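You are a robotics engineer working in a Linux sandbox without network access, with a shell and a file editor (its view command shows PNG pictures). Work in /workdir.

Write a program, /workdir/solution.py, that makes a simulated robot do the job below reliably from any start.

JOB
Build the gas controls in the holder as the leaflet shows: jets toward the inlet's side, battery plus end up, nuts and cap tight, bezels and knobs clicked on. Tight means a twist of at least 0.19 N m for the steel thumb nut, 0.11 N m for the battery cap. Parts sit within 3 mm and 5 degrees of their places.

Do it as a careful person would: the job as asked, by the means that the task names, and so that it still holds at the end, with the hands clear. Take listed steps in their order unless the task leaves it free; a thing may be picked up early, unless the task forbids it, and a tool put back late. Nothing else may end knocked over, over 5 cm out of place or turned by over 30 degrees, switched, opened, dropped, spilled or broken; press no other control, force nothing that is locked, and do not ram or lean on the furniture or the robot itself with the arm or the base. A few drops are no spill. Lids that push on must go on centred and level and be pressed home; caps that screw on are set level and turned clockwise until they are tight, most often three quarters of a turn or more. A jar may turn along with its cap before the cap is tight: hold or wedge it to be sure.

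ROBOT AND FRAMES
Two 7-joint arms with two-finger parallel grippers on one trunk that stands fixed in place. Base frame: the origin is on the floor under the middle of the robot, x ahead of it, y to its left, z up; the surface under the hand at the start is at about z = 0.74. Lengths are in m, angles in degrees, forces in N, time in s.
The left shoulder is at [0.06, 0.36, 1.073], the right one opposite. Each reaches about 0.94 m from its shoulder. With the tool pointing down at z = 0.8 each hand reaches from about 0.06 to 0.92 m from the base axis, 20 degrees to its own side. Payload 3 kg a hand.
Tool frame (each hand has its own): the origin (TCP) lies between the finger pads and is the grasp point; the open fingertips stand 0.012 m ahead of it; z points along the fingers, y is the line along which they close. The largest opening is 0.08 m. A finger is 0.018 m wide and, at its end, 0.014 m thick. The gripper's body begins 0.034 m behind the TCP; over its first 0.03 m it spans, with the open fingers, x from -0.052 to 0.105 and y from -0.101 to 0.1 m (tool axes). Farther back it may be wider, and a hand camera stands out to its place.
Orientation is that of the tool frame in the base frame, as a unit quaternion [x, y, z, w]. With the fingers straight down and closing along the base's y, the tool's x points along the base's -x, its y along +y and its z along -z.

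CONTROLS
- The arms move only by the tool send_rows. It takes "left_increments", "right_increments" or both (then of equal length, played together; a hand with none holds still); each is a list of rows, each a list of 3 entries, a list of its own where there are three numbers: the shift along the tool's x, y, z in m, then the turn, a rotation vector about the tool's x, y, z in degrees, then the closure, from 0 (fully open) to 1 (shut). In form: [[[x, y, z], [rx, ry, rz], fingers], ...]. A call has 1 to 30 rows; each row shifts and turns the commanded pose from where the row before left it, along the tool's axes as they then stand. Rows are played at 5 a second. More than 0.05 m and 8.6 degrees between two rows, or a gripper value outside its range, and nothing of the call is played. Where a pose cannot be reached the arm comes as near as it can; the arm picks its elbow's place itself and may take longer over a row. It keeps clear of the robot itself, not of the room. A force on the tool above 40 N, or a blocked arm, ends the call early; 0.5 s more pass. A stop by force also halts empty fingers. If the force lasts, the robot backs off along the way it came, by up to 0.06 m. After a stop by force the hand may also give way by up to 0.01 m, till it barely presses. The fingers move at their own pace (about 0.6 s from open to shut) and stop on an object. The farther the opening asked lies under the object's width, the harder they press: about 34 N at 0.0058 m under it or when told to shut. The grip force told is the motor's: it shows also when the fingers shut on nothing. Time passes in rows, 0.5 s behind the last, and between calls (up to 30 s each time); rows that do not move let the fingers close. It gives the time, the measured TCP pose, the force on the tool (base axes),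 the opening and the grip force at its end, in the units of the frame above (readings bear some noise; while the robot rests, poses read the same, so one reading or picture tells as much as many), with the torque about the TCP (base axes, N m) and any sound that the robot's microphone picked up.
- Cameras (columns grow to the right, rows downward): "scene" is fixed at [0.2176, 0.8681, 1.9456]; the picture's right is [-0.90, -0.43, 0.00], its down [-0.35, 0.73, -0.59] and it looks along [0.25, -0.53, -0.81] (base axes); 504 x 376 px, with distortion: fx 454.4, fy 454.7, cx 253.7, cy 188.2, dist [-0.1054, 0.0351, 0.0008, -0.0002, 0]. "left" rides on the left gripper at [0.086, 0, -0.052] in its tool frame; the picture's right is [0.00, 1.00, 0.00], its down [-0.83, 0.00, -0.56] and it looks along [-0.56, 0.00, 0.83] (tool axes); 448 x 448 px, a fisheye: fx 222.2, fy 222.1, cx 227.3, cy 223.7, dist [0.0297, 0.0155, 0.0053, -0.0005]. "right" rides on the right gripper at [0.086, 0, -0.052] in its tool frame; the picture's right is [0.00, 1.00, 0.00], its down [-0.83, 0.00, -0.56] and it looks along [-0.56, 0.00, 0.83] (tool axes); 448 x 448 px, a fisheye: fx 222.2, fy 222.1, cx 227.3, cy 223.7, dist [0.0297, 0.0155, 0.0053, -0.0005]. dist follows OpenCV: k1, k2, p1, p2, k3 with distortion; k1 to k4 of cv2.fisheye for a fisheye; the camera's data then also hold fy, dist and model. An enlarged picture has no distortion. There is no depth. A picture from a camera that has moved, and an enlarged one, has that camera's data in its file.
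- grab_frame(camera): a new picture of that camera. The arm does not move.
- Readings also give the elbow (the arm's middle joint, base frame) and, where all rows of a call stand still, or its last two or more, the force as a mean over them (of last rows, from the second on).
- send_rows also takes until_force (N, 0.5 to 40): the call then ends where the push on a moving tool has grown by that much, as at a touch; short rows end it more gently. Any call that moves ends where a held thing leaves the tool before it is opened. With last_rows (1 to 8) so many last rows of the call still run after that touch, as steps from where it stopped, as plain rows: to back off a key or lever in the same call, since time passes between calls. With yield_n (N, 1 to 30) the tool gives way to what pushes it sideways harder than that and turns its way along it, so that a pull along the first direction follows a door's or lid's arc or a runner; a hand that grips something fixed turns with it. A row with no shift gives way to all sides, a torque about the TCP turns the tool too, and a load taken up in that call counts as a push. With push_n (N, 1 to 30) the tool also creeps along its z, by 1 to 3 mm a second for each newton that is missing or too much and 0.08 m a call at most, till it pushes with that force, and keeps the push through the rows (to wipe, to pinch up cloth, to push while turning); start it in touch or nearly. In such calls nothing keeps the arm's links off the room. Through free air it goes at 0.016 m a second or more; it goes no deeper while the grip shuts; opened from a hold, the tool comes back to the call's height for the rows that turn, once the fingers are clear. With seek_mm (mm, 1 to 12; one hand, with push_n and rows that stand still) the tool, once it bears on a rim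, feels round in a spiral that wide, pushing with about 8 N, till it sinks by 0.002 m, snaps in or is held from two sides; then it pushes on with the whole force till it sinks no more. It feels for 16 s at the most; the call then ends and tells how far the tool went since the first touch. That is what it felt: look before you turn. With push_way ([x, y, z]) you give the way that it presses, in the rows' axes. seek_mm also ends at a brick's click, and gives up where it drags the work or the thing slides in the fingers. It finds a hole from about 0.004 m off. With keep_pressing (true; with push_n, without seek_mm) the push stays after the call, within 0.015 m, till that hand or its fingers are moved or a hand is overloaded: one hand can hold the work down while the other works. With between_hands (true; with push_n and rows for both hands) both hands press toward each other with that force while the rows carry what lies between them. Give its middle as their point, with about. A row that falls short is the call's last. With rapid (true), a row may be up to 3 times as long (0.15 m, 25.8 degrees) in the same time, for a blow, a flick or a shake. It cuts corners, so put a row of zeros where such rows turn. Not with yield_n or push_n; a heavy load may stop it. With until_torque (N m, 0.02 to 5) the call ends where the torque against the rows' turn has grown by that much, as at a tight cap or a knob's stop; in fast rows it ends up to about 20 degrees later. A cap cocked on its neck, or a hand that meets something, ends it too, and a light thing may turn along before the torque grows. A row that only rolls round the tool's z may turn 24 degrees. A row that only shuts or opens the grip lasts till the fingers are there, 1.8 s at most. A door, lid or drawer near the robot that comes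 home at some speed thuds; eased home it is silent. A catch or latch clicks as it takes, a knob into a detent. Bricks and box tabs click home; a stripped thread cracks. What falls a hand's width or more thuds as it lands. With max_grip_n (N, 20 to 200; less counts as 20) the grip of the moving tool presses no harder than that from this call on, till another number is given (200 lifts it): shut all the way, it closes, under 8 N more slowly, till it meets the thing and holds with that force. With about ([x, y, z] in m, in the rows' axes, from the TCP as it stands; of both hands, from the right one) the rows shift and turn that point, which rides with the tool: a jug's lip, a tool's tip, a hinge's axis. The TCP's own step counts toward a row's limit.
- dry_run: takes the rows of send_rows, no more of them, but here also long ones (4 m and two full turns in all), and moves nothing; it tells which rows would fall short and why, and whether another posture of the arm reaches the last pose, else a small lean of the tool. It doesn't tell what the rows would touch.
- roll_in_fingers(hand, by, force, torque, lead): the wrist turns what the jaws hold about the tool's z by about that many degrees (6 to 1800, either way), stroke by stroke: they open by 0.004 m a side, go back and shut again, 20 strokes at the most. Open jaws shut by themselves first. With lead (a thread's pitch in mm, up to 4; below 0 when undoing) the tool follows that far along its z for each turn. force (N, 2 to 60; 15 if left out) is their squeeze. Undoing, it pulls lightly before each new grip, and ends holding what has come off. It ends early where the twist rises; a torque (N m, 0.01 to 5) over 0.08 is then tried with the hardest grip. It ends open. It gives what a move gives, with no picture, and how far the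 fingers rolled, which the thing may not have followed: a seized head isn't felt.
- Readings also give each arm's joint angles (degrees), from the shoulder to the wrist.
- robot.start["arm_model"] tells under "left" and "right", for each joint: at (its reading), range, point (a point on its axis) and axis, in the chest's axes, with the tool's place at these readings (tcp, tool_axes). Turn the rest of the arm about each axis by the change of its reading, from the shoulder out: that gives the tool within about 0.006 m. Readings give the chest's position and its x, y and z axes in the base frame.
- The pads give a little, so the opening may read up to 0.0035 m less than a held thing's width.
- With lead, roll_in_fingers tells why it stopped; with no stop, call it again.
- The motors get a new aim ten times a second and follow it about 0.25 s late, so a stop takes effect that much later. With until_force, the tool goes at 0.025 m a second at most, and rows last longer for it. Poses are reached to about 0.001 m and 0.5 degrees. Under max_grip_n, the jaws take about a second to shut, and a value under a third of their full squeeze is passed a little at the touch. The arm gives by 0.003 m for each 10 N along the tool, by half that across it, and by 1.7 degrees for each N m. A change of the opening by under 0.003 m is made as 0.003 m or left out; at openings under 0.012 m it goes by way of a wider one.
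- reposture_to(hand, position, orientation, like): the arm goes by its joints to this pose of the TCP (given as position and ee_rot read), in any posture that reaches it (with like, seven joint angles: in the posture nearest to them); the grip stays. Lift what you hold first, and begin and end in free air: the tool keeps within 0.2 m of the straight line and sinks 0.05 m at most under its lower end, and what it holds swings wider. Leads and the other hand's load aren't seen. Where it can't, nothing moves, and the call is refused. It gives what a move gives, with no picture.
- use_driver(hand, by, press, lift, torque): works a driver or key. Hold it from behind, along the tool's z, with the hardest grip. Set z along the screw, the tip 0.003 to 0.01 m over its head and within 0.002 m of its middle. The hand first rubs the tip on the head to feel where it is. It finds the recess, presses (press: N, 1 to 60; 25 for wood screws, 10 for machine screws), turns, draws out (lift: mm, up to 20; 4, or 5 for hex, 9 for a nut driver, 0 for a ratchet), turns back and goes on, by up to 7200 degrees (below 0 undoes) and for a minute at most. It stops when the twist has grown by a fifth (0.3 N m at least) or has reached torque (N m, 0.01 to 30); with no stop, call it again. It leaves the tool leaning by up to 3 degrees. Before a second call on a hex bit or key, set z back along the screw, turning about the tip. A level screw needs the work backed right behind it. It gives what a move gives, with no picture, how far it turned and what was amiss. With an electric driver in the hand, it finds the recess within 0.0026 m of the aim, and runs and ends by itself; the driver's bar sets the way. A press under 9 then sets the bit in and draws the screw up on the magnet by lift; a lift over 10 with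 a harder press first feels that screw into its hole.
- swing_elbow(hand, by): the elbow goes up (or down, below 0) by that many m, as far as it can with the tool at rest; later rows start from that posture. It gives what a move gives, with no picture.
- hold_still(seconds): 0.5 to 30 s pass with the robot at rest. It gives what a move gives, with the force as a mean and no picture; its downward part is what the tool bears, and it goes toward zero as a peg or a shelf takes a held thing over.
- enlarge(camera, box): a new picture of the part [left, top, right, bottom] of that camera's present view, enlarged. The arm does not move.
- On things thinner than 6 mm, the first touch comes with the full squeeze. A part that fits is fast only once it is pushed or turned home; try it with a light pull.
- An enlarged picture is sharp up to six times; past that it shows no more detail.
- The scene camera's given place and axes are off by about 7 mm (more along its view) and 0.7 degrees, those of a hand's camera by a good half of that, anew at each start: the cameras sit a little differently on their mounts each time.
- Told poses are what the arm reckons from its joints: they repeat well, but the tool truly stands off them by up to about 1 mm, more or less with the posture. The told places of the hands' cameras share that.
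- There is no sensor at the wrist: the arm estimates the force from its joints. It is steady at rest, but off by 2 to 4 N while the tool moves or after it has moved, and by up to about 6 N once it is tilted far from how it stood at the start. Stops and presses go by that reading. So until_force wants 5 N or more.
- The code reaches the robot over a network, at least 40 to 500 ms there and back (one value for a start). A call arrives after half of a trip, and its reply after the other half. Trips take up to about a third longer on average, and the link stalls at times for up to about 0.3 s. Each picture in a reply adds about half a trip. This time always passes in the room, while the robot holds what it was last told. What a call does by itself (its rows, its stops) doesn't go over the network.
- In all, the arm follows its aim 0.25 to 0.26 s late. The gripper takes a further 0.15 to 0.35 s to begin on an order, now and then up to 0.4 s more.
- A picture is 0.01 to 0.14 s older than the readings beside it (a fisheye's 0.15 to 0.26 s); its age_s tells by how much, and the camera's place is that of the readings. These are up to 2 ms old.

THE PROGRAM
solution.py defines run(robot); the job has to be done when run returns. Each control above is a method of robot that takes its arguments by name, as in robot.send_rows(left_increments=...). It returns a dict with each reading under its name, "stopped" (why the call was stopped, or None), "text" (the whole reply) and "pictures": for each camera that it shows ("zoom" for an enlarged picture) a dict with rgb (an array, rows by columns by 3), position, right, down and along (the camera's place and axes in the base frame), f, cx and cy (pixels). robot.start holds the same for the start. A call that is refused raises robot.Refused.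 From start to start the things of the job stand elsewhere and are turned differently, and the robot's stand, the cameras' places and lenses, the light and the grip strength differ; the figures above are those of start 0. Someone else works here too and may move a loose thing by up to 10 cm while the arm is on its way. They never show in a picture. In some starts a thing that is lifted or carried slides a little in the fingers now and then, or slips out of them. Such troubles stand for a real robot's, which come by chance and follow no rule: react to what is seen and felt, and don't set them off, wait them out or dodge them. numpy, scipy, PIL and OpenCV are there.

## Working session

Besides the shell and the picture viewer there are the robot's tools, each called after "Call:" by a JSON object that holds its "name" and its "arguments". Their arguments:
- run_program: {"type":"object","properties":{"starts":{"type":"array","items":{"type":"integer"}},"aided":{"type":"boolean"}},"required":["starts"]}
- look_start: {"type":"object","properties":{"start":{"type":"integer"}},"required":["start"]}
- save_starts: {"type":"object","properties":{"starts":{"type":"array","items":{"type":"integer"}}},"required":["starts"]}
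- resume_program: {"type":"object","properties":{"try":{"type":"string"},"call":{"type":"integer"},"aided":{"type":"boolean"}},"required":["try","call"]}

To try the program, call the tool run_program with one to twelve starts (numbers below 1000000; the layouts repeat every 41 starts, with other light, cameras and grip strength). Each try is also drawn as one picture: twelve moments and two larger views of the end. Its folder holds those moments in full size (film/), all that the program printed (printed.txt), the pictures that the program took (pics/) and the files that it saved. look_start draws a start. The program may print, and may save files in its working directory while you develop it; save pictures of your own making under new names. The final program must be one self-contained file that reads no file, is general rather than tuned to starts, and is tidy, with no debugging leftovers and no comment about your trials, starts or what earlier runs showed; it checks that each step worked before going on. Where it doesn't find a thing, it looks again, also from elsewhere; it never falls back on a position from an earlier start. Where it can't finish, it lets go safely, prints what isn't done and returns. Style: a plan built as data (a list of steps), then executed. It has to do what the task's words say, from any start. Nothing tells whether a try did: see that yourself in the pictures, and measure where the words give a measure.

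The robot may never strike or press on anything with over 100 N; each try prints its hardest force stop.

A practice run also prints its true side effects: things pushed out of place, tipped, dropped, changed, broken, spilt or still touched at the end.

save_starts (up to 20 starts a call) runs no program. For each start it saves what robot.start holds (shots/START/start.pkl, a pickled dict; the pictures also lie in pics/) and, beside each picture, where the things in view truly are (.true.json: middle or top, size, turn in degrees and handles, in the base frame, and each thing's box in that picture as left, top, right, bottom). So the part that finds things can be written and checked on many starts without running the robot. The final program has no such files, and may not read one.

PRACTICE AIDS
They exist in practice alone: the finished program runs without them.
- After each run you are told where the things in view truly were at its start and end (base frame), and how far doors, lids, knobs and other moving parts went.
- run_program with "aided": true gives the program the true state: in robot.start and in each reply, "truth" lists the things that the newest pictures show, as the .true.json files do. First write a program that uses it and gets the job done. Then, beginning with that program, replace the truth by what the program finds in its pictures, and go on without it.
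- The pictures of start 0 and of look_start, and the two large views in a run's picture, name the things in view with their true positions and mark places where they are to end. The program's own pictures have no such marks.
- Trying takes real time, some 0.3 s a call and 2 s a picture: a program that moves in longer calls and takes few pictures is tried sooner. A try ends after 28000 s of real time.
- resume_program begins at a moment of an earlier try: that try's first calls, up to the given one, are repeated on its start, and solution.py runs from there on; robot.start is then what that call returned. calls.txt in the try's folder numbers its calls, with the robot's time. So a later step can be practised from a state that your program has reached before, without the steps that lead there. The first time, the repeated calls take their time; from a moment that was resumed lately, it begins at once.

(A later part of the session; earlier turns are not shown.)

Call:
{"name": "run_program", "arguments": {"starts": [82,84,85,89,90,91,93,95,96,97,98,99]}}

```text
start 82: the program ran to its end; ended at 2360 s after 772 calls; force stops 1, the hardest at 41 N; side effects: none; picture: runs/036_start82/film.png
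truly, at the start (base frame, m): gas manifold middle [0.75, 0.1, 0.774], turned -91.0 degrees; control strip middle [0.85, 0.124, 0.762], turned -91.0 degrees; gas valve middle [0.582, 0.19, 0.779], turned -75.0 degrees; gas valve middle [0.569, 0.381, 0.779], turned -159.0 degrees; gas valve middle [0.841, 0.397, 0.779], turned -25.0 degrees; white spacer middle [0.748, 0.559, 0.758], turned -175.0 degrees; white spacer middle [0.615, 0.399, 0.772], turned 92.0 degrees; teal battery middle [0.474, -0.168, 0.765], turned 164.0 degrees; black bezel middle [0.584, -0.202, 0.751], turned 80.0 degrees; small silver knob middle [0.587, -0.406, 0.753], turned -74.0 degrees; black bezel middle [0.626, -0.277, 0.761], turned -7.0 degrees; small silver knob middle [0.695, -0.196, 0.767], turned -172.0 degrees; black bezel middle [0.586, -0.062, 0.75], turned 46.0 degrees; small silver knob middle [0.711, -0.37, 0.76], turned 170.0 degrees; steel thumb nut middle [0.673, 0.557, 0.747], turned 66.0 degrees; steel thumb nut middle [0.603, 0.562, 0.747], turned 17.0 degrees
truly, at the end (base frame, m): gas manifold middle [0.651, 0.088, 0.801], turned -90.0 degrees; control strip middle [0.639, 0.088, 0.827], turned -90.0 degrees; gas valve middle [0.652, 0.193, 0.812], turned -90.0 degrees; gas valve middle [0.652, 0.032, 0.812], turned -90.0 degrees; gas valve middle [0.652, 0.112, 0.812], turned -90.0 degrees; white spacer middle [0.639, -0.073, 0.805], turned 93.0 degrees; white spacer middle [0.64, 0.247, 0.805], turned 2.0 degrees; teal battery middle [0.639, -0.026, 0.835], turned 121.0 degrees; black bezel middle [0.639, 0.033, 0.828], turned -15.0 degrees; small silver knob middle [0.64, 0.112, 0.85], turned -91.0 degrees; black bezel middle [0.639, 0.113, 0.828],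 turned 74.0 degrees; small silver knob middle [0.64, 0.193, 0.85], turned -91.0 degrees; black bezel middle [0.64, 0.193, 0.828], turned 58.0 degrees; small silver knob middle [0.64, 0.032, 0.85], turned -91.0 degrees; steel thumb nut middle [0.639, -0.072, 0.833], turned -100.0 degrees; steel thumb nut middle [0.639, 0.248, 0.833], turned -121.0 degrees
built 17 real 2879 196 valve 2: it slipped out of the left hand; 344 strip: the strip has to be taken another way; 621 bezel 3: it slipped out of the left hand; 679 knob 1: the knob is not where it was

start 84: the program ran to its end; ended at 2344 s after 777 calls; force stops 0; side effects: none; picture: runs/036_start84/film.png
truly, at the start (base frame, m): gas manifold middle [0.644, 0.054, 0.774], turned -92.0 degrees; control strip middle [0.753, 0.019, 0.762], turned -91.0 degrees; gas valve middle [0.737, 0.381, 0.779], turned -87.0 degrees; gas valve middle [0.465, 0.264, 0.779], turned -176.0 degrees; gas valve middle [0.484, 0.386, 0.779], turned -70.0 degrees; white spacer middle [0.656, 0.256, 0.758], turned -163.0 degrees; white spacer middle [0.607, 0.538, 0.758], turned 88.0 degrees; teal battery middle [0.586, -0.069, 0.765], turned -3.0 degrees; black bezel middle [0.559, -0.307, 0.761], turned 118.0 degrees; small silver knob middle [0.576, -0.461, 0.753], turned -143.0 degrees; black bezel middle [0.441, -0.051, 0.747], turned -81.0 degrees; small silver knob middle [0.505, -0.459, 0.753], turned 63.0 degrees; black bezel middle [0.705, -0.425, 0.755], turned 55.0 degrees; small silver knob middle [0.456, -0.313, 0.753], turned 133.0 degrees; steel thumb nut middle [0.746, 0.3, 0.747], turned 62.0 degrees; steel thumb nut middle [0.51, 0.464, 0.761], turned -4.0 degrees
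truly, at the end (base frame, m): gas manifold middle [0.551, 0.036, 0.801], turned -90.0 degrees; control strip middle [0.539, 0.036, 0.827], turned -90.0 degrees; gas valve middle [0.551, 0.142, 0.812], turned -90.0 degrees; gas valve middle [0.551, -0.019, 0.812], turned -90.0 degrees; gas valve middle [0.551, 0.061, 0.812], turned -90.0 degrees; white spacer middle [0.539, -0.123, 0.805], turned -149.0 degrees; white spacer middle [0.539, 0.197, 0.805], turned -18.0 degrees; teal battery middle [0.539, -0.078, 0.835], turned -19.0 degrees; black bezel middle [0.539, 0.141, 0.828], turned -151.0 degrees; small silver knob middle [0.539, 0.142, 0.85], turned -92.0 degrees; black bezel middle [0.539, 0.061, 0.828], turned -5.0 degrees; small silver knob middle [0.539, -0.019, 0.85], turned -90.0 degrees; black bezel middle [0.538, -0.019, 0.828], turned -120.0 degrees; small silver knob middle [0.539, 0.061, 0.85], turned -92.0 degrees; steel thumb nut middle [0.539, -0.124, 0.833], turned -54.0 degrees; steel thumb nut middle [0.539, 0.196, 0.833], turned -127.0 degrees
built 17 real 2814 308 spacer 2: it slipped out of the left hand; 694 knob 2: it slipped out of the left hand

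start 85: the program ran to its end; ended at 2110 s after 782 calls; force stops 0; side effects: none; picture: runs/036_start85/film.png
truly, at the start (base frame, m): gas manifold middle [0.653, 0.007, 0.774], turned -91.0 degrees; control strip middle [0.755, 0.017, 0.762], turned -89.0 degrees; gas valve middle [0.481, 0.225, 0.771], turned 19.0 degrees; gas valve middle [0.576, 0.187, 0.791], turned 156.0 degrees; gas valve middle [0.468, 0.097, 0.771], turned 35.0 degrees; white spacer middle [0.47, 0.419, 0.758], turned -54.0 degrees; white spacer middle [0.616, 0.495, 0.758], turned -147.0 degrees; teal battery middle [0.418, -0.154, 0.765], turned 138.0 degrees; black bezel middle [0.466, -0.44, 0.747], turned 161.0 degrees; small silver knob middle [0.646, -0.507, 0.753], turned 130.0 degrees; black bezel middle [0.538, -0.106, 0.759], turned -37.0 degrees; small silver knob middle [0.493, -0.519, 0.753], turned -3.0 degrees; black bezel middle [0.593, -0.39, 0.761], turned 63.0 degrees; small silver knob middle [0.783, -0.344, 0.753], turned -61.0 degrees; steel thumb nut middle [0.748, 0.306, 0.747], turned 146.0 degrees; steel thumb nut middle [0.552, 0.042, 0.759], turned 131.0 degrees
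truly, at the end (base frame, m): gas manifold middle [0.551, -0.013, 0.801], turned -90.0 degrees; control strip middle [0.539, -0.012, 0.827], turned -90.0 degrees; gas valve middle [0.551, -0.068, 0.812], turned -90.0 degrees; gas valve middle [0.552, 0.092, 0.812], turned -90.0 degrees; gas valve middle [0.552, 0.012, 0.812], turned -90.0 degrees; white spacer middle [0.539, -0.172, 0.805], turned -144.0 degrees; white spacer middle [0.539, 0.148, 0.805], turned 107.0 degrees; teal battery middle [0.538, -0.127, 0.835], turned -162.0 degrees; black bezel middle [0.538, -0.067, 0.828], turned 175.0 degrees; small silver knob middle [0.54, 0.092, 0.85], turned -91.0 degrees; black bezel middle [0.539, 0.013, 0.828], turned 24.0 degrees; small silver knob middle [0.539, -0.068, 0.85], turned -91.0 degrees; black bezel middle [0.539, 0.093, 0.828], turned 163.0 degrees; small silver knob middle [0.54, 0.012, 0.85], turned -90.0 degrees; steel thumb nut middle [0.539, -0.173, 0.833], turned 23.0 degrees; steel thumb nut middle [0.539, 0.147, 0.833], turned -174.0 degrees
built 17 real 2747

start 89: the program ran to its end; ended at 2806 s after 1075 calls; force stops 0; side effects: none; picture: runs/036_start89/film.png
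truly, at the start (base frame, m): gas manifold middle [0.628, 0.174, 0.774], turned -86.0 degrees; control strip middle [0.724, 0.137, 0.762], turned -90.0 degrees; gas valve middle [0.577, 0.642, 0.752], turned -123.0 degrees; gas valve middle [0.727, 0.605, 0.779], turned -97.0 degrees; gas valve middle [0.743, 0.353, 0.771], turned -132.0 degrees; white spacer middle [0.53, 0.208, 0.77], turned -173.0 degrees; white spacer middle [0.57, 0.655, 0.758], turned -133.0 degrees; teal battery middle [0.794, -0.131, 0.765], turned -1.0 degrees; black bezel middle [0.559, -0.072, 0.761], turned 44.0 degrees; small silver knob middle [0.701, -0.089, 0.767], turned 124.0 degrees; black bezel middle [0.443, -0.135, 0.747], turned -69.0 degrees; small silver knob middle [0.626, -0.208, 0.767], turned 164.0 degrees; black bezel middle [0.522, 0.097, 0.759], turned -95.0 degrees; small silver knob middle [0.537, -0.254, 0.767], turned 39.0 degrees; steel thumb nut middle [0.488, 0.427, 0.747], turned -51.0 degrees; steel thumb nut middle [0.49, 0.363, 0.747], turned 146.0 degrees
truly, at the end (base frame, m): gas manifold middle [0.551, 0.136, 0.801], turned -90.0 degrees; control strip middle [0.539, 0.137, 0.827], turned -90.0 degrees; gas valve middle [0.528, 0.081, 0.812], turned 91.0 degrees; gas valve middle [0.552, 0.241, 0.812], turned -90.0 degrees; gas valve middle [0.552, 0.162, 0.812], turned -90.0 degrees; white spacer middle [0.539, -0.023, 0.805], turned -128.0 degrees; white spacer middle [0.539, 0.296, 0.805], turned 104.0 degrees; teal battery middle [0.539, 0.023, 0.835], turned 74.0 degrees; black bezel middle [0.539, 0.162, 0.828], turned 167.0 degrees; small silver knob middle [0.54, 0.162, 0.85], turned -90.0 degrees; black bezel middle [0.539, 0.242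, 0.828], turned -10.0 degrees; small silver knob middle [0.54, 0.241, 0.85], turned -91.0 degrees; black bezel middle [0.539, 0.082, 0.828], turned -96.0 degrees; small silver knob middle [0.605, -0.21, 0.767], turned 37.0 degrees; steel thumb nut middle [0.539, 0.296, 0.833], turned -165.0 degrees; steel thumb nut middle [0.539, -0.024, 0.833], turned 26.0 degrees
Traceback (most recent call last):
  File "solution.py", line 2177, in aim_at
    raise Trouble(f"its place on the {base.kind.name} is not seen")
<run_path>.Trouble: its place on the valve is not seen

During handling of the above exception, another exception occurred:

Traceback (most recent call last):
  File "solution.py", line 2531, in g
    if len(DEV['troubles']) - DEV['base'] >= 8: raise SystemError('too many troubles')
                                                ^^^^^^^^^^^^^^^^^^^^^^^^^^^^^^^^^^^^^^
SystemError: too many troubles
built 16 real 3661 271 valve 2: the valve was not gripped; 831 knob 3: the knob is not where it was; 866 knob 3: it does not go in; 911 knob 3: it does not go in; 956 knob 3: it does not go in; 1001 knob 3: it does not go in; 1046 knob 3: it does not go in; 1067 knob 3: its place on the valve is not seen; 1075 knob 3: its place on the valve is not seen

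start 90: the program ran to its end; ended at 2378 s after 775 calls; force stops 0; side effects: none; picture: runs/036_start90/film.png
truly, at the start (base frame, m): gas manifold middle [0.74, 0.007, 0.774], turned -95.0 degrees; control strip middle [0.83, 0.018, 0.762], turned 90.0 degrees; gas valve middle [0.587, 0.099, 0.779], turned -105.0 degrees; gas valve middle [0.746, 0.471, 0.779], turned -4.0 degrees; gas valve middle [0.55, 0.305, 0.779], turned -25.0 degrees; white spacer middle [0.818, 0.297, 0.747], turned 91.0 degrees; white spacer middle [0.535, 0.176, 0.758], turned -89.0 degrees; teal battery middle [0.583, -0.566, 0.765], turned 87.0 degrees; black bezel middle [0.55, 0.025, 0.747], turned -46.0 degrees; small silver knob middle [0.542, -0.18, 0.753], turned 150.0 degrees; black bezel middle [0.547, -0.383, 0.747], turned -49.0 degrees; small silver knob middle [0.855, -0.24, 0.753], turned -179.0 degrees; black bezel middle [0.604, -0.259, 0.761], turned 98.0 degrees; small silver knob middle [0.705, -0.482, 0.76], turned -162.0 degrees; steel thumb nut middle [0.645, -0.061, 0.759], turned 48.0 degrees; steel thumb nut middle [0.826, 0.428, 0.747], turned -123.0 degrees
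truly, at the end (base frame, m): gas manifold middle [0.651, -0.013, 0.801], turned -90.0 degrees; control strip middle [0.639, -0.013, 0.827], turned -90.0 degrees; gas valve middle [0.652, 0.093, 0.812], turned -90.0 degrees; gas valve middle [0.651, -0.068, 0.812], turned -90.0 degrees; gas valve middle [0.652, 0.013, 0.812], turned -90.0 degrees; white spacer middle [0.639, -0.173, 0.805], turned -14.0 degrees; white spacer middle [0.64, 0.147, 0.805], turned -44.0 degrees; teal battery middle [0.639, -0.126, 0.835], turned -169.0 degrees; black bezel middle [0.638, -0.068, 0.828], turned -105.0 degrees; small silver knob middle [0.64, 0.093, 0.85], turned -90.0 degrees; black bezel middle [0.639, 0.092, 0.828], turned 40.0 degrees; small silver knob middle [0.639, -0.068, 0.85], turned -91.0 degrees; black bezel middle [0.639, 0.012, 0.828], turned 159.0 degrees; small silver knob middle [0.64, 0.013, 0.85], turned -88.0 degrees; steel thumb nut middle [0.639, 0.147, 0.833], turned 11.0 degrees; steel thumb nut middle [0.639, -0.173, 0.833], turned 110.0 degrees
built 17 real 2852 605 bezel 3: the bezel is not where it was; 619 bezel 3: it slipped out of the left hand

start 91: the program ran to its end; ended at 2365 s after 868 calls; force stops 0; side effects: none; picture: runs/036_start91/film.png
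truly, at the start (base frame, m): gas manifold middle [0.622, 0.113, 0.774], turned -92.0 degrees; control strip middle [0.747, 0.144, 0.762], turned -92.0 degrees; gas valve middle [0.606, 0.506, 0.793], turned -20.0 degrees; gas valve middle [0.632, 0.65, 0.779], turned 30.0 degrees; gas valve middle [0.768, 0.366, 0.779], turned 6.0 degrees; white spacer middle [0.763, 0.438, 0.758], turned 176.0 degrees; white spacer middle [0.744, 0.474, 0.758], turned -115.0 degrees; teal battery middle [0.63, -0.363, 0.765], turned 56.0 degrees; black bezel middle [0.49, 0.098, 0.75], turned 169.0 degrees; small silver knob middle [0.446, 0.01, 0.753], turned -121.0 degrees; black bezel middle [0.752, -0.158, 0.747], turned -7.0 degrees; small silver knob middle [0.439, -0.065, 0.753], turned -104.0 degrees; black bezel middle [0.444, -0.232, 0.747], turned -31.0 degrees; small silver knob middle [0.513, -0.106, 0.767], turned 82.0 degrees; steel thumb nut middle [0.476, 0.411, 0.747], turned -40.0 degrees; steel thumb nut middle [0.536, 0.159, 0.759], turned 12.0 degrees
truly, at the end (base frame, m): gas manifold middle [0.551, 0.138, 0.801], turned -90.0 degrees; control strip middle [0.538, 0.138, 0.827], turned -90.0 degrees; gas valve middle [0.552, 0.082, 0.812], turned -90.0 degrees; gas valve middle [0.552, 0.243, 0.812], turned -90.0 degrees; gas valve middle [0.551, 0.162, 0.812], turned -89.0 degrees; white spacer middle [0.54, 0.297, 0.805], turned -78.0 degrees; white spacer middle [0.54, -0.022, 0.805], turned 139.0 degrees; teal battery middle [0.539, 0.024, 0.835], turned 146.0 degrees; black bezel middle [0.538, 0.243, 0.828], turned -103.0 degrees; small silver knob middle [0.539, 0.162, 0.85], turned -90.0 degrees; black bezel middle [0.538, 0.083, 0.828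], turned 75.0 degrees; small silver knob middle [0.54, 0.243, 0.85], turned -91.0 degrees; black bezel middle [0.538, 0.163, 0.828], turned -63.0 degrees; small silver knob middle [0.54, 0.082, 0.85], turned -89.0 degrees; steel thumb nut middle [0.539, 0.298, 0.833], turned -141.0 degrees; steel thumb nut middle [0.539, -0.022, 0.833], turned -46.0 degrees
built 17 real 3023 161 manifold: it slipped out of the right hand; 228 valve 1: it slipped out of the left hand; 662 bezel 1: the bezel is not in the fingers as it was

start 93: the program ran to its end; ended at 2812 s after 1008 calls; force stops 0; side effects: none; picture: runs/036_start93/film.png
truly, at the start (base frame, m): gas manifold middle [0.635, 0.089, 0.774], turned -89.0 degrees; control strip middle [0.736, 0.128, 0.762], turned -88.0 degrees; gas valve middle [0.444, 0.253, 0.779], turned -31.0 degrees; gas valve middle [0.741, 0.464, 0.779], turned -65.0 degrees; gas valve middle [0.436, 0.088, 0.752], turned 7.0 degrees; white spacer middle [0.693, 0.587, 0.758], turned -154.0 degrees; white spacer middle [0.484, 0.271, 0.747], turned 98.0 degrees; teal battery middle [0.337, -0.14, 0.765], turned 34.0 degrees; black bezel middle [0.547, -0.377, 0.751], turned 0.0 degrees; small silver knob middle [0.741, -0.315, 0.753], turned 63.0 degrees; black bezel middle [0.478, -0.05, 0.747], turned -19.0 degrees; small silver knob middle [0.547, -0.171, 0.767], turned 88.0 degrees; black bezel middle [0.472, -0.147, 0.747], turned -178.0 degrees; small silver knob middle [0.776, -0.202, 0.753], turned -90.0 degrees; steel thumb nut middle [0.554, 0.181, 0.759], turned 21.0 degrees; steel thumb nut middle [0.646, 0.596, 0.747], turned 123.0 degrees
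truly, at the end (base frame, m): gas manifold middle [0.551, 0.088, 0.801], turned -90.0 degrees; control strip middle [0.54, 0.087, 0.827], turned -90.0 degrees; gas valve middle [0.552, 0.113, 0.812], turned -90.0 degrees; gas valve middle [0.552, 0.192, 0.812], turned -90.0 degrees; gas valve middle [0.552, 0.033, 0.812], turned -90.0 degrees; white spacer middle [0.539, 0.248, 0.805], turned 101.0 degrees; white spacer middle [0.54, -0.072, 0.805], turned 19.0 degrees; teal battery middle [0.541, -0.027, 0.835], turned 3.0 degrees; black bezel middle [0.54, 0.032, 0.828], turned 41.0 degrees; small silver knob middle [0.54, 0.113, 0.85], turned -88.0 degrees; black bezel middle [0.54, 0.112, 0.828], turned -139.0 degrees; small silver knob middle [0.54, 0.033, 0.85], turned -89.0 degrees; black bezel middle [0.539, 0.192, 0.828], turned -94.0 degrees; small silver knob middle [0.54, 0.192, 0.85], turned -90.0 degrees; steel thumb nut middle [0.539, 0.248, 0.833], turned 57.0 degrees; steel thumb nut middle [0.539, -0.072, 0.833], turned -21.0 degrees
built 17 real 3664 455 spacer 2: the spacer is not where it was; 498 spacer 2: the left hand did not get there (out of reach); 538 strip: it slipped out of the left hand; 839 bezel 3: it slipped out of the right hand

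start 95: the program ran to its end; ended at 2192 s after 766 calls; force stops 0; side effects: none; picture: runs/036_start95/film.png
truly, at the start (base frame, m): gas manifold middle [0.623, 0.07, 0.774], turned -93.0 degrees; control strip middle [0.735, 0.035, 0.762], turned -92.0 degrees; gas valve middle [0.444, 0.17, 0.752], turned 37.0 degrees; gas valve middle [0.73, 0.441, 0.779], turned -103.0 degrees; gas valve middle [0.659, 0.439, 0.793], turned -36.0 degrees; white spacer middle [0.687, 0.494, 0.758], turned 47.0 degrees; white spacer middle [0.545, 0.256, 0.758], turned -160.0 degrees; teal battery middle [0.49, -0.157, 0.765], turned -37.0 degrees; black bezel middle [0.59, -0.381, 0.761], turned 10.0 degrees; small silver knob middle [0.724, -0.22, 0.761], turned 101.0 degrees; black bezel middle [0.535, -0.454, 0.747], turned -90.0 degrees; small silver knob middle [0.754, -0.278, 0.753], turned -168.0 degrees; black bezel middle [0.621, -0.453, 0.747], turned -89.0 degrees; small silver knob middle [0.488, -0.035, 0.76], turned -61.0 degrees; steel thumb nut middle [0.535, 0.083, 0.759], turned -19.0 degrees; steel thumb nut middle [0.454, 0.32, 0.747], turned 122.0 degrees
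truly, at the end (base frame, m): gas manifold middle [0.551, 0.037, 0.801], turned -90.0 degrees; control strip middle [0.539, 0.037, 0.827], turned -90.0 degrees; gas valve middle [0.551, -0.019, 0.812], turned -90.0 degrees; gas valve middle [0.552, 0.142, 0.812], turned -90.0 degrees; gas valve middle [0.552, 0.061, 0.812], turned -90.0 degrees; white spacer middle [0.539, -0.124, 0.805], turned -122.0 degrees; white spacer middle [0.539, 0.197, 0.805], turned -117.0 degrees; teal battery middle [0.538, -0.076, 0.835], turned -22.0 degrees; black bezel middle [0.539, 0.142, 0.828], turned 98.0 degrees; small silver knob middle [0.539, -0.019, 0.85], turned -91.0 degrees; black bezel middle [0.538, -0.018, 0.828], turned 60.0 degrees; small silver knob middle [0.54, 0.142, 0.85], turned -92.0 degrees; black bezel middle [0.539, 0.062, 0.828], turned 62.0 degrees; small silver knob middle [0.54, 0.061, 0.85], turned -91.0 degrees; steel thumb nut middle [0.539, -0.123, 0.833], turned -104.0 degrees; steel thumb nut middle [0.539, 0.197, 0.833], turned 129.0 degrees
built 17 real 2743 372 strip: the knob is not where it was

start 96: the program ran to its end; ended at 2049 s after 774 calls; force stops 0; side effects: none; picture: runs/036_start96/film.png
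truly, at the start (base frame, m): gas manifold middle [0.704, -0.052, 0.774], turned -90.0 degrees; control strip middle [0.776, -0.013, 0.762], turned -91.0 degrees; gas valve middle [0.514, 0.214, 0.793], turned -158.0 degrees; gas valve middle [0.653, 0.316, 0.793], turned -29.0 degrees; gas valve middle [0.501, -0.037, 0.779], turned 152.0 degrees; white spacer middle [0.645, 0.428, 0.758], turned 15.0 degrees; white spacer middle [0.629, 0.379, 0.772], turned 35.0 degrees; teal battery middle [0.892, -0.261, 0.765], turned 18.0 degrees; black bezel middle [0.501, -0.512, 0.747], turned 81.0 degrees; small silver knob middle [0.801, -0.409, 0.753], turned 7.0 degrees; black bezel middle [0.739, -0.286, 0.761], turned -94.0 degrees; small silver knob middle [0.727, -0.547, 0.753], turned 46.0 degrees; black bezel middle [0.519, -0.419, 0.747], turned -4.0 degrees; small silver knob middle [0.654, -0.568, 0.753], turned -101.0 degrees; steel thumb nut middle [0.792, 0.289, 0.747], turned 109.0 degrees; steel thumb nut middle [0.582, -0.03, 0.759], turned 48.0 degrees
truly, at the end (base frame, m): gas manifold middle [0.601, -0.063, 0.801], turned -90.0 degrees; control strip middle [0.589, -0.063, 0.827], turned -90.0 degrees; gas valve middle [0.602, 0.042, 0.812], turned -90.0 degrees; gas valve middle [0.602, -0.038, 0.812], turned -90.0 degrees; gas valve middle [0.601, -0.118, 0.812], turned -89.0 degrees; white spacer middle [0.588, -0.223, 0.805], turned -79.0 degrees; white spacer middle [0.59, 0.096, 0.805], turned -56.0 degrees; teal battery middle [0.589, -0.177, 0.835], turned 33.0 degrees; black bezel middle [0.589, -0.118, 0.828], turned -176.0 degrees; small silver knob middle [0.59, 0.042, 0.85], turned -91.0 degrees; black bezel middle [0.59, 0.042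, 0.828], turned -17.0 degrees; small silver knob middle [0.59, -0.038, 0.85], turned -88.0 degrees; black bezel middle [0.589, -0.038, 0.828], turned 86.0 degrees; small silver knob middle [0.589, -0.118, 0.85], turned -91.0 degrees; steel thumb nut middle [0.589, 0.097, 0.833], turned -5.0 degrees; steel thumb nut middle [0.589, -0.223, 0.833], turned 75.0 degrees
built 17 real 2604 691 knob 3: the left hand did not get there (out of reach)

start 97: the program ran to its end; ended at 1967 s after 687 calls; force stops 0; side effects: none; picture: runs/036_start97/film.png
truly, at the start (base frame, m): gas manifold middle [0.422, 0.069, 0.774], turned 103.0 degrees; control strip middle [0.778, 0.04, 0.762], turned -87.0 degrees; gas valve middle [0.671, 0.124, 0.779], turned 137.0 degrees; gas valve middle [0.599, 0.532, 0.779], turned -92.0 degrees; gas valve middle [0.671, 0.035, 0.779], turned -122.0 degrees; white spacer middle [0.717, 0.489, 0.758], turned 28.0 degrees; white spacer middle [0.716, 0.537, 0.758], turned -19.0 degrees; teal battery middle [0.431, -0.248, 0.765], turned 61.0 degrees; black bezel middle [0.501, -0.173, 0.747], turned -62.0 degrees; small silver knob middle [0.846, -0.264, 0.753], turned 13.0 degrees; black bezel middle [0.536, -0.461, 0.747], turned 56.0 degrees; small silver knob middle [0.595, -0.391, 0.767], turned -12.0 degrees; black bezel middle [0.765, -0.185, 0.756], turned -31.0 degrees; small silver knob middle [0.678, -0.431, 0.76], turned 57.0 degrees; steel thumb nut middle [0.779, 0.516, 0.747], turned -159.0 degrees; steel thumb nut middle [0.782, 0.438, 0.747], turned 174.0 degrees
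truly, at the end (base frame, m): gas manifold middle [0.601, 0.038, 0.801], turned -90.0 degrees; control strip middle [0.588, 0.038, 0.827], turned -90.0 degrees; gas valve middle [0.601, -0.017, 0.812], turned -90.0 degrees; gas valve middle [0.601, 0.063, 0.812], turned -90.0 degrees; gas valve middle [0.601, 0.143, 0.812], turned -90.0 degrees; white spacer middle [0.589, -0.122, 0.805], turned -79.0 degrees; white spacer middle [0.589, 0.198, 0.805], turned -139.0 degrees; teal battery middle [0.588, -0.076, 0.835], turned 31.0 degrees; black bezel middle [0.589, 0.143, 0.828], turned 0.0 degrees; small silver knob middle [0.589, 0.143, 0.85], turned -91.0 degrees; black bezel middle [0.589, 0.063, 0.828], turned 163.0 degrees; small silver knob middle [0.589, 0.063, 0.85], turned -91.0 degrees; black bezel middle [0.588, -0.017, 0.828], turned 48.0 degrees; small silver knob middle [0.589, -0.017, 0.85], turned -88.0 degrees; steel thumb nut middle [0.589, -0.122, 0.833], turned 43.0 degrees; battery cap middle [0.588, -0.076, 0.855], turned 14.0 degrees
built 17 real 2459 622 knob 2: the knob is not where it was

start 98: the program ran to its end; ended at 2132 s after 832 calls; force stops 0; side effects: none; picture: runs/036_start98/film.png
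truly, at the start (base frame, m): gas manifold middle [0.751, 0.073, 0.774], turned -89.0 degrees; control strip middle [0.836, 0.063, 0.762], turned -89.0 degrees; gas valve middle [0.649, 0.386, 0.793], turned 17.0 degrees; gas valve middle [0.665, 0.168, 0.791], turned -117.0 degrees; gas valve middle [0.877, 0.442, 0.752], turned -158.0 degrees; white spacer middle [0.784, 0.298, 0.758], turned 56.0 degrees; white spacer middle [0.818, 0.571, 0.758], turned -41.0 degrees; teal battery middle [0.835, -0.173, 0.765], turned 13.0 degrees; black bezel middle [0.536, 0.005, 0.747], turned -34.0 degrees; small silver knob middle [0.854, -0.297, 0.759], turned -89.0 degrees; black bezel middle [0.77, -0.164, 0.761], turned 165.0 degrees; small silver knob middle [0.626, 0.031, 0.765], turned -148.0 degrees; black bezel middle [0.545, -0.319, 0.747], turned 98.0 degrees; small silver knob middle [0.899, -0.187, 0.753], turned -101.0 degrees; steel thumb nut middle [0.669, 0.555, 0.747], turned 127.0 degrees; steel thumb nut middle [0.554, 0.412, 0.747], turned -106.0 degrees
truly, at the end (base frame, m): gas manifold middle [0.651, 0.087, 0.801], turned -90.0 degrees; control strip middle [0.639, 0.087, 0.827], turned -90.0 degrees; gas valve middle [0.652, 0.112, 0.812], turned -90.0 degrees; gas valve middle [0.652, 0.192, 0.812], turned -90.0 degrees; gas valve middle [0.651, 0.032, 0.812], turned -90.0 degrees; white spacer middle [0.639, -0.072, 0.805], turned -35.0 degrees; teal battery middle [0.638, -0.026, 0.835], turned 88.0 degrees; black bezel middle [0.638, 0.032, 0.828], turned 39.0 degrees; small silver knob middle [0.639, 0.032, 0.85], turned -89.0 degrees; black bezel middle [0.639, 0.192, 0.828], turned -118.0 degrees; small silver knob middle [0.64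, 0.192, 0.85], turned -91.0 degrees; black bezel middle [0.639, 0.112, 0.828], turned -172.0 degrees; small silver knob middle [0.64, 0.112, 0.85], turned -91.0 degrees; steel thumb nut middle [0.639, -0.072, 0.833], turned -15.0 degrees; steel thumb nut middle [0.639, 0.248, 0.833], turned 133.0 degrees; battery cap middle [0.638, -0.027, 0.855], turned -50.0 degrees
built 17 real 2762 135 manifold: the knob is not where it was; 292 valve 3: the right hand did not get there (out of reach); 297 valve 3: the right hand did not get there (out of reach)

start 99: the program ran to its end; ended at 2022 s after 790 calls; force stops 0; side effects: none; picture: runs/036_start99/film.png
truly, at the start (base frame, m): gas manifold middle [0.717, -0.077, 0.774], turned -89.0 degrees; control strip middle [0.852, -0.037, 0.762], turned -89.0 degrees; gas valve middle [0.848, 0.281, 0.779], turned -94.0 degrees; gas valve middle [0.641, 0.006, 0.791], turned -109.0 degrees; gas valve middle [0.551, 0.199, 0.779], turned 45.0 degrees; white spacer middle [0.835, 0.182, 0.758], turned 43.0 degrees; white spacer middle [0.575, 0.046, 0.758], turned -12.0 degrees; teal battery middle [0.876, -0.272, 0.765], turned 118.0 degrees; black bezel middle [0.584, -0.314, 0.751], turned -109.0 degrees; small silver knob middle [0.724, -0.562, 0.753], turned -135.0 degrees; black bezel middle [0.823, -0.334, 0.751], turned -165.0 degrees; small silver knob middle [0.668, -0.397, 0.767], turned -134.0 degrees; black bezel middle [0.631, -0.572, 0.747], turned -106.0 degrees; small silver knob middle [0.584, -0.442, 0.761], turned 45.0 degrees; steel thumb nut middle [0.543, 0.089, 0.747], turned 33.0 degrees; steel thumb nut middle [0.545, -0.027, 0.747], turned -114.0 degrees
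truly, at the end (base frame, m): gas manifold middle [0.651, -0.064, 0.801], turned -90.0 degrees; control strip middle [0.638, -0.063, 0.827], turned -90.0 degrees; gas valve middle [0.652, -0.039, 0.812], turned -90.0 degrees; gas valve middle [0.652, -0.119, 0.812], turned -90.0 degrees; white spacer middle [0.639, 0.096, 0.805], turned -33.0 degrees; white spacer middle [0.639, -0.223, 0.805], turned 12.0 degrees; black bezel middle [0.638, -0.118, 0.828], turned -14.0 degrees; small silver knob middle [0.64, -0.039, 0.85], turned -91.0 degrees; black bezel middle [0.638, -0.038, 0.828], turned 164.0 degrees; small silver knob middle [0.64, 0.041, 0.85], turned -91.0 degrees; black bezel middle [0.638, 0.042, 0.828], turned -1.0 degrees; small silver knob middle [0.64, -0.119, 0.85], turned -91.0 degrees; steel thumb nut middle [0.639, -0.224, 0.833], turned 78.0 degrees; steel thumb nut middle [0.639, 0.096, 0.833], turned -70.0 degrees; battery cap middle [0.638, -0.177, 0.855], turned 77.0 degrees; small parts board middle [0.659, 0.839, 0.753], turned -90.0 degrees
built 17 real 2690 695 knob 2: it slipped out of the right hand
```

```bash
cd /workdir; awk '/^MARK/{next} {print}' runs/036_start89/full.txt | cut -c1-200 | sed -n '1,110p'
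```

```text
missing []
holder [0.54   0.1374 0.7607] tilt 0 yaw -90
strip [0.7247 0.1362 0.7618] tilt 0 yaw -90
leaflet [0.9367 0.1619 0.872 ] tilt 0 yaw -95
manifold [0.6287 0.1714 0.7735] tilt 0 yaw -86
board with pegs [0.6042 0.4702 0.7535] tilt 0 yaw -90
plain board [ 0.6036 -0.1845  0.7465] tilt 0 yaw -88
spacer [0.5722 0.654  0.7577] tilt 0 yaw 3
nut [0.4892 0.426  0.7475] tilt 0 yaw -163
valve [0.7278 0.6029 0.7785] tilt 0 yaw -97
valve [0.7433 0.3507 0.7702] tilt 41 yaw -132
nut [0.4906 0.3615 0.7471] tilt 0 yaw -108
spacer [0.5306 0.2062 0.7696] tilt 0 yaw 4
bezel [0.522  0.0961 0.759 ] tilt 0 yaw 1
bezel [ 0.4436 -0.1347  0.7476] tilt 0 yaw 59
bezel [ 0.5598 -0.0713  0.7618] tilt 0 yaw 117
knob [ 0.702  -0.0884  0.7677] tilt 0 yaw 124
battery [ 0.7947 -0.131   0.766 ] tilt 0 yaw 0
knob [ 0.6265 -0.2075  0.7669] tilt 0 yaw 164
knob [ 0.5379 -0.2533  0.7673] tilt 0 yaw 39
cap [ 0.5148 -0.3518  0.7531] tilt 0 yaw 0
valve [0.5964 0.6251 0.7504] tilt 90 yaw -175
== 148 relocate spacer right cost 0.0 from [0.531 0.206 0.77 ] tilt 0 hold [ 0.  0. 25.] slant 0.0 yaw 49 lean 0 -> [0.33  0.117 0.765] yaw 60 lean 0
154 measure spacer [0.5303 0.2085 0.77  ] tilt 0.4 sup 0.76 like 0.93 [-0.2   2.23  0.41] mm [-0.18  0.36 -0.46] deg
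158 grasp right err [-0.33  0.64  0.13] mm [ 0.21  0.09 -0.1 ] deg
162 load gap 14.0 sup 0.63 d [ 1.06  0.37 -0.45] [-0.   -0.88 -0.31]
170 measure spacer [0.3294 0.1173 0.7584] tilt 0.1 sup 0.78 like 0.87 [-0.61  0.12  0.36] mm [-0.1   0.08 -0.15] deg
== 170 relocate bezel left cost 2.8 from [0.522 0.096 0.759] tilt 0 hold [ 0.   0.  16.5] slant 0.0 yaw -29 lean 0 -> [ 0.33  -0.003  0.756] yaw -60 lean 0
176 measure bezel [0.5214 0.0959 0.7582] tilt 0.4 sup 0.60 like 0.94 [-0.51 -0.29 -0.85] mm [-0.29 -0.22  1.02] deg
180 grasp left err [-0.63  0.5  -0.11] mm [-0.44  0.12 -0.07] deg
184 load gap 46.7 sup 0.71 d [ 0.38  0.06 -0.4 ] [ 0.   -0.06  0.  ]
192 measure bezel [ 0.3306 -0.0034  0.7463] tilt 0.8 sup 0.66 like 1.00 [ 0.96 -0.39 -0.71] mm [-0.57 -0.49  0.24] deg
== 192 fit manifold right cost 1.8 from [0.629 0.171 0.773] tilt 0 hold [ 0.   0.  16.5] slant 0 yaw 94 lean 0 -> [0.54  0.137 0.783] yaw 90 lean 0
203 aim [-0.14  0.05 -0.08] mm [ 0.    0.   -0.05] deg sup 0.53
207 measure manifold [0.6288 0.1739 0.7741] tilt 0.5 sup 0.60 like 0.81 [-2.53  0.63  0.56] mm [ 0.51  0.01 -0.35] deg
211 grasp right err [ 0.03  0.41 -0.  ] mm [ 0.01 -0.32  0.02] deg
216 load gap 20.0 sup 0.79 d [-0.12  0.35  0.04] [ 0.07  0.2  -0.07]
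220 load gap 20.0 sup 0.83 d [-0.07 -0.04  0.11] [-0.16 -0.06 -0.01]
224 entry at [-0.21 -0.29 17.27] F [ 2.  -0.6 -4.7] T [ 0.03  0.38 -0.08] gap 0.02 []
225 press at [-0.11 -0.09  0.17] F [ 1.5 -1.  -3.6] T [0.   0.18 0.08] gap 0.02 ['stop 15 (right hand): fo']
231 measure manifold [0.5523 0.1372 0.8008] tilt 0.3 sup 0.67 like 0.94 [ 0.24  0.34 -0.06] mm [ 0.25  0.04 -0.04] deg
231 placed manifold [ 0.24  0.26 -0.01] mm [ 0.    0.   -0.03] deg
== 231 fit valve 1 left cost 0.2 from [0.728 0.603 0.779] tilt 0 hold [ 0.8  0.  42. ] slant 0 yaw -7 lean 0 -> [0.54  0.242 0.829] yaw -0 lean 0
237 aim [ 1.75 -0.54 -0.5 ] mm [0. 0. 0.] deg sup 0.73
241 measure valve [0.7279 0.603  0.7773] tilt 0.2 sup 0.57 like 0.97 [ 0.    0.09 -1.25] mm [ 0.02 -0.17  0.12] deg
245 grasp left err [-0.38  0.25 -0.53] mm [ 0.11 -0.01  0.01] deg
249 load gap 6.2 sup 0.65 d [ 0.67  0.11 -0.39] [ 0.    0.01 -0.28]
253 entry at [-0.04 -0.24 15.27] F [-0.4  0.3 -1.1] T [-0.13 -0.01  0.26] gap 0.0062 []
254 press at [ 0.16 -0.04  0.17] F [-1.5 -0.5 -0.7] T [-0.02 -0.07  0.21] gap 0.0062 ['stop 14 (left hand): for']
260 measure valve [0.5515 0.2398 0.8115] tilt 0.2 sup 0.54 like 0.98 [ 0.64 -0.28  0.95] mm [-0.02 -0.25 -0.87] deg
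260 placed valve 1 [ 0.51 -0.25  0.92] mm [ 0.    0.   -0.61] deg
== 260 relocate valve left cost 2.9 from [0.743 0.351 0.77 ] tilt 41 hold [ 0.8  0.  42. ] slant -20.0 yaw -42 lean 21 -> [0.336 0.248 0.796] yaw -120 lean 20
264 measure valve [0.7432 0.3512 0.7683] tilt 40.9 sup 0.55 like 0.99 [-0.32  0.89 -1.72] mm [-0.24 -0.14 -0.51] deg
268 grasp left err [0.07 0.51 0.33] mm [ 0.15 -0.06 -0.08] deg
271 TROUBLE ['advance', '<genexpr>', 'relocate', 'take', 'grip']
valve 2: the valve was not gripped
== 271 relocate valve left cost 3.3 from [0.743 0.351 0.768] tilt 41 hold [ 0.7 -2.  44.3] slant -35.0 yaw -42 lean 6 -> [0.337 0.25  0.798] yaw -120 lean 35
275 measure valve [0.7433 0.3506 0.7701] tilt 40.5 sup 0.60 like 0.97 [ 0.24 -0.64  1.59] mm [ 0.41  0.3  -0.03] deg
279 grasp left err [ 0.2  -0.27  0.08] mm [-0.08  0.06 -0.08] deg
283 load gap 6.2 sup 0.63 d [ 0.31 -0.05  0.23] [-0.    0.88 -0.18]
291 measure valve [0.3308 0.2383 0.778 ] tilt 0.2 sup 0.49 like 0.97 [ 0.1  -1.05 -0.15] mm [-0.24  0.03  1.15] deg
== 291 fit valve 2 right cost 0.8 from [0.331 0.238 0.778] tilt 0 hold [ 0.8  0.  42. ] slant 0 yaw 61 lean 0 -> [0.54  0.16  0.828] yaw 180 lean 0
299 aim [-1.77  0.8   0.52] mm [0. 0. 0.] deg sup 0.80
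303 measure valve [0.3314 0.2398 0.7781] tilt 0.4 sup 0.56 like 0.91 [-0.11 -1.48 -0.13] mm [-0.03  0.38 -0.8 ] deg
307 grasp right err [-0.44 -0.38 -0.2 ] mm [ 0.14  0.21 -0.04] deg
311 load gap 6.2 sup 0.49 d [ 0.36  0.4  -0.7 ] [-0.01 -0.3  -0.12]
315 entry at [-0.26 -0.1  15.43] F [ 2.3  0.  -0.4] T [-0.02  0.35  0.11] gap 0.0062 []
316 press at [-0.16  0.3   0.13] F [ 0.4 -1.6  1.5] T [0.15 0.14 0.05] gap 0.0062 ['stop 13 (right hand): fo']
322 measure valve [0.5526 0.1627 0.8113] tilt 0.1 sup 0.55 like 0.83 [-0.32  0.12  0.27] mm [ 0.08 -0.12  0.25] deg
322 placed valve 2 [-0.4   0.11  0.3 ] mm [ 0.   -0.    0.13] deg
== 322 relocate valve left cost 6.1 from [0.596 0.625 0.75 ] tilt 90 hold [ 5.5 -0.  52. ] slant -90.0 yaw 50 lean 0 -> [ 0.385 -0.277  0.758] yaw -70 lean 0
328 measure valve [0.5961 0.6256 0.7518] tilt 89.8 sup 0.41 like 0.90 [ 1.34 -0.57  0.17] mm [-0.03  0.15 -0.03] deg
332 grasp left err [ 0.34  0.41 -0.6 ] mm [0.06 0.21 0.01] deg
337 load gap 7.4 sup 0.48 d [-0.05 -0.08  0.45] [-0.    0.15  0.08]
345 measure valve [ 0.3632 -0.2565  0.7503] tilt 92.0 sup 0.37 like 0.89 [-1.03  1.43  0.39] mm [-0.4  -1.97 -0.53] deg
== 345 relocate valve right cost 12.8 from [ 0.363 -0.256  0.75 ] tilt 92 hold [10.  -0.  41.7] slant -40.0 yaw -70 lean 52 -> [0.325 0.223 0.796] yaw 120 lean 40
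351 measure valve [ 0.3651 -0.2541  0.7516] tilt 90.5 sup 0.35 like 0.78 [ 0.75 -2.49 -1.62] mm [0.09 1.48 0.2 ] deg
355 grasp right err [0.19 0.42 0.09] mm [0.14 0.28 0.22] deg
361 load gap 7.4 sup 0.43 d [1.97 0.54 0.92] [ 0.   -0.17 -0.04]
369 measure valve [0.3296 0.238  0.7785] tilt 1.4 sup 0.43 like 0.84 [-0.86 -0.33  0.27] mm [0.06 1.41 0.63] deg
== 369 fit valve 3 right cost 1.6 from [0.329 0.238 0.778] tilt 0 hold [ 0.  0. 42.] slant 0 yaw 121 lean 0 -> [0.541 0.082 0.829] yaw 90 lean 0
373 aim [ 0.09 -0.12  0.38] mm [0. 0. 0.] deg sup 0.76
381 measure valve [0.3297 0.2379 0.7786] tilt 0.2 sup 0.46 like 0.75 [0.35 0.03 0.29] mm [ 0.15  0.04 -0.02] deg
385 grasp right err [ 0.16  0.87 -0.82] mm [-0.14  0.21  0.17] deg
389 load gap 7.6 sup 0.42 d [-2.99  0.34  1.22] [ 0.    3.31 -0.87]
393 entry at [-0.72  0.05 15.92] F [ 1.1 -1.8 -2.5] T [0.17 0.15 0.08] gap 0.0076 []
394 press at [-0.12  0.25 -0.68] F [ 1.4  1.  -0.8] T [0.01 0.27 0.15] gap 0.0076 ['stop 14 (right hand): fo']
400 measure valve [0.5524 0.082  0.8114] tilt 0.2 sup 0.41 like 0.80 [-0.    0.12 -0.02] mm [ 0.13  0.09 -0.57] deg
400 placed valve 3 [ 0.    0.06 -0.08] mm [ 0.    0.   -0.43] deg
== 400 fit spacer 1 left cost 1.0 from [0.572 0.654 0.758] tilt 0 hold [ 0.  0. 25.] slant 0.0 yaw 33 lean 0 -> [0.541 0.297 0.812] yaw -90 lean 0
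407 aim [ 1.84 -0.63 -0.76] mm [0. 0. 0.] deg sup 0.69
411 measure spacer [0.5712 0.6541 0.7571] tilt 0.2 sup 0.80 like 0.86 [-1.11  0.15 -0.61] mm [-0.09  0.15 -6.73] deg
415 grasp left err [0.18 0.53 0.15] mm [ 0.25 -0.04  0.02] deg
419 load gap 14.5 sup 0.75 d [ 0.92  0.14 -0.04] [-0.   -0.24 -0.09]
423 entry at [-1.11 -0.24 48.86] F [-1.4 -0.2 -0.8] T [-0.09 -0.01  0.13] gap 0.0145 []
425 press at [-0.61 -0.14 -0.04] F [ 0.1  0.3 -0.6] T [-0.04  0.02  0.14] gap 0.0145 ['stop 6 (left hand): forc']
431 measure spacer [0.5395 0.2949 0.8043] tilt 0.2 sup 0.79 like 1.00 [ 0.53 -0.22 -0.11] mm [-0.01  0.23 -0.14] deg
431 placed spacer 1 [ 0.45 -0.5  -0.09] mm [ -0.  -0. -30.] deg
== 431 fit spacer 2 right cost 0.3 from [0.329 0.117 0.758] tilt 0 hold [ 0.  0. 25.] slant 0.0 yaw 60 lean 0 -> [ 0.54  -0.025  0.811] yaw 90 lean 0
436 aim [-1.63  0.58  0.65] mm [0. 0. 0.] deg sup 0.71
440 measure spacer [0.3296 0.1176 0.7581] tilt 0.4 sup 0.76 like 0.88 [ 0.28  0.07 -0.28] mm [-0.4  -0.01 -0.91] deg
444 grasp right err [-0.17  0.07  0.33] mm [-0.26 -0.02  0.25] deg
448 load gap 14.0 sup 0.70 d [ 0.84  0.32 -0.41] [ 0.41 -0.21 -1.65]
452 entry at [ 0.39  1.05 49.78] F [ 1.4 -1.2 -1.7] T [ 0.15  0.25 -0.16] gap 0.014 []
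453 press at [ 0.39  0.85 46.48] F [ 2.  -1.9 -1.4] T [ 0.06  0.26 -0.08] gap 0.014 ['stop 6 (right hand): for']
454 seek True at [-0.01  0.45 -0.12] F [ 1.9 -1.8 -1.3] T [ 0.2   0.23 -0.06] gap 0.014 ['the right tool went sinc', 'stop 5 (right hand): it ']
460 measure spacer [ 0.5406 -0.0226  0.8052] tilt 0.3 sup 0.73 like 0.98 [ 0.42 -0.    0.11] mm [-0.21  0.27 -0.01] deg
460 placed spacer 2 [-0.44  0.32  0.1 ] mm [ -0.   0. 135.] deg
== 460 relocate bezel right cost 3.1 from [ 0.56  -0.071  0.762] tilt 0 hold [ 0.   0.  16.5] slant 0.0 yaw -33 lean 0 -> [0.39  0.148 0.756] yaw 60 lean 0
464 measure bezel [ 0.5605 -0.0711  0.7609] tilt 0.6 sup 0.59 like 0.90 [-0.22 -0.72 -0.94] mm [-0.11  0.54 -0.89] deg
```

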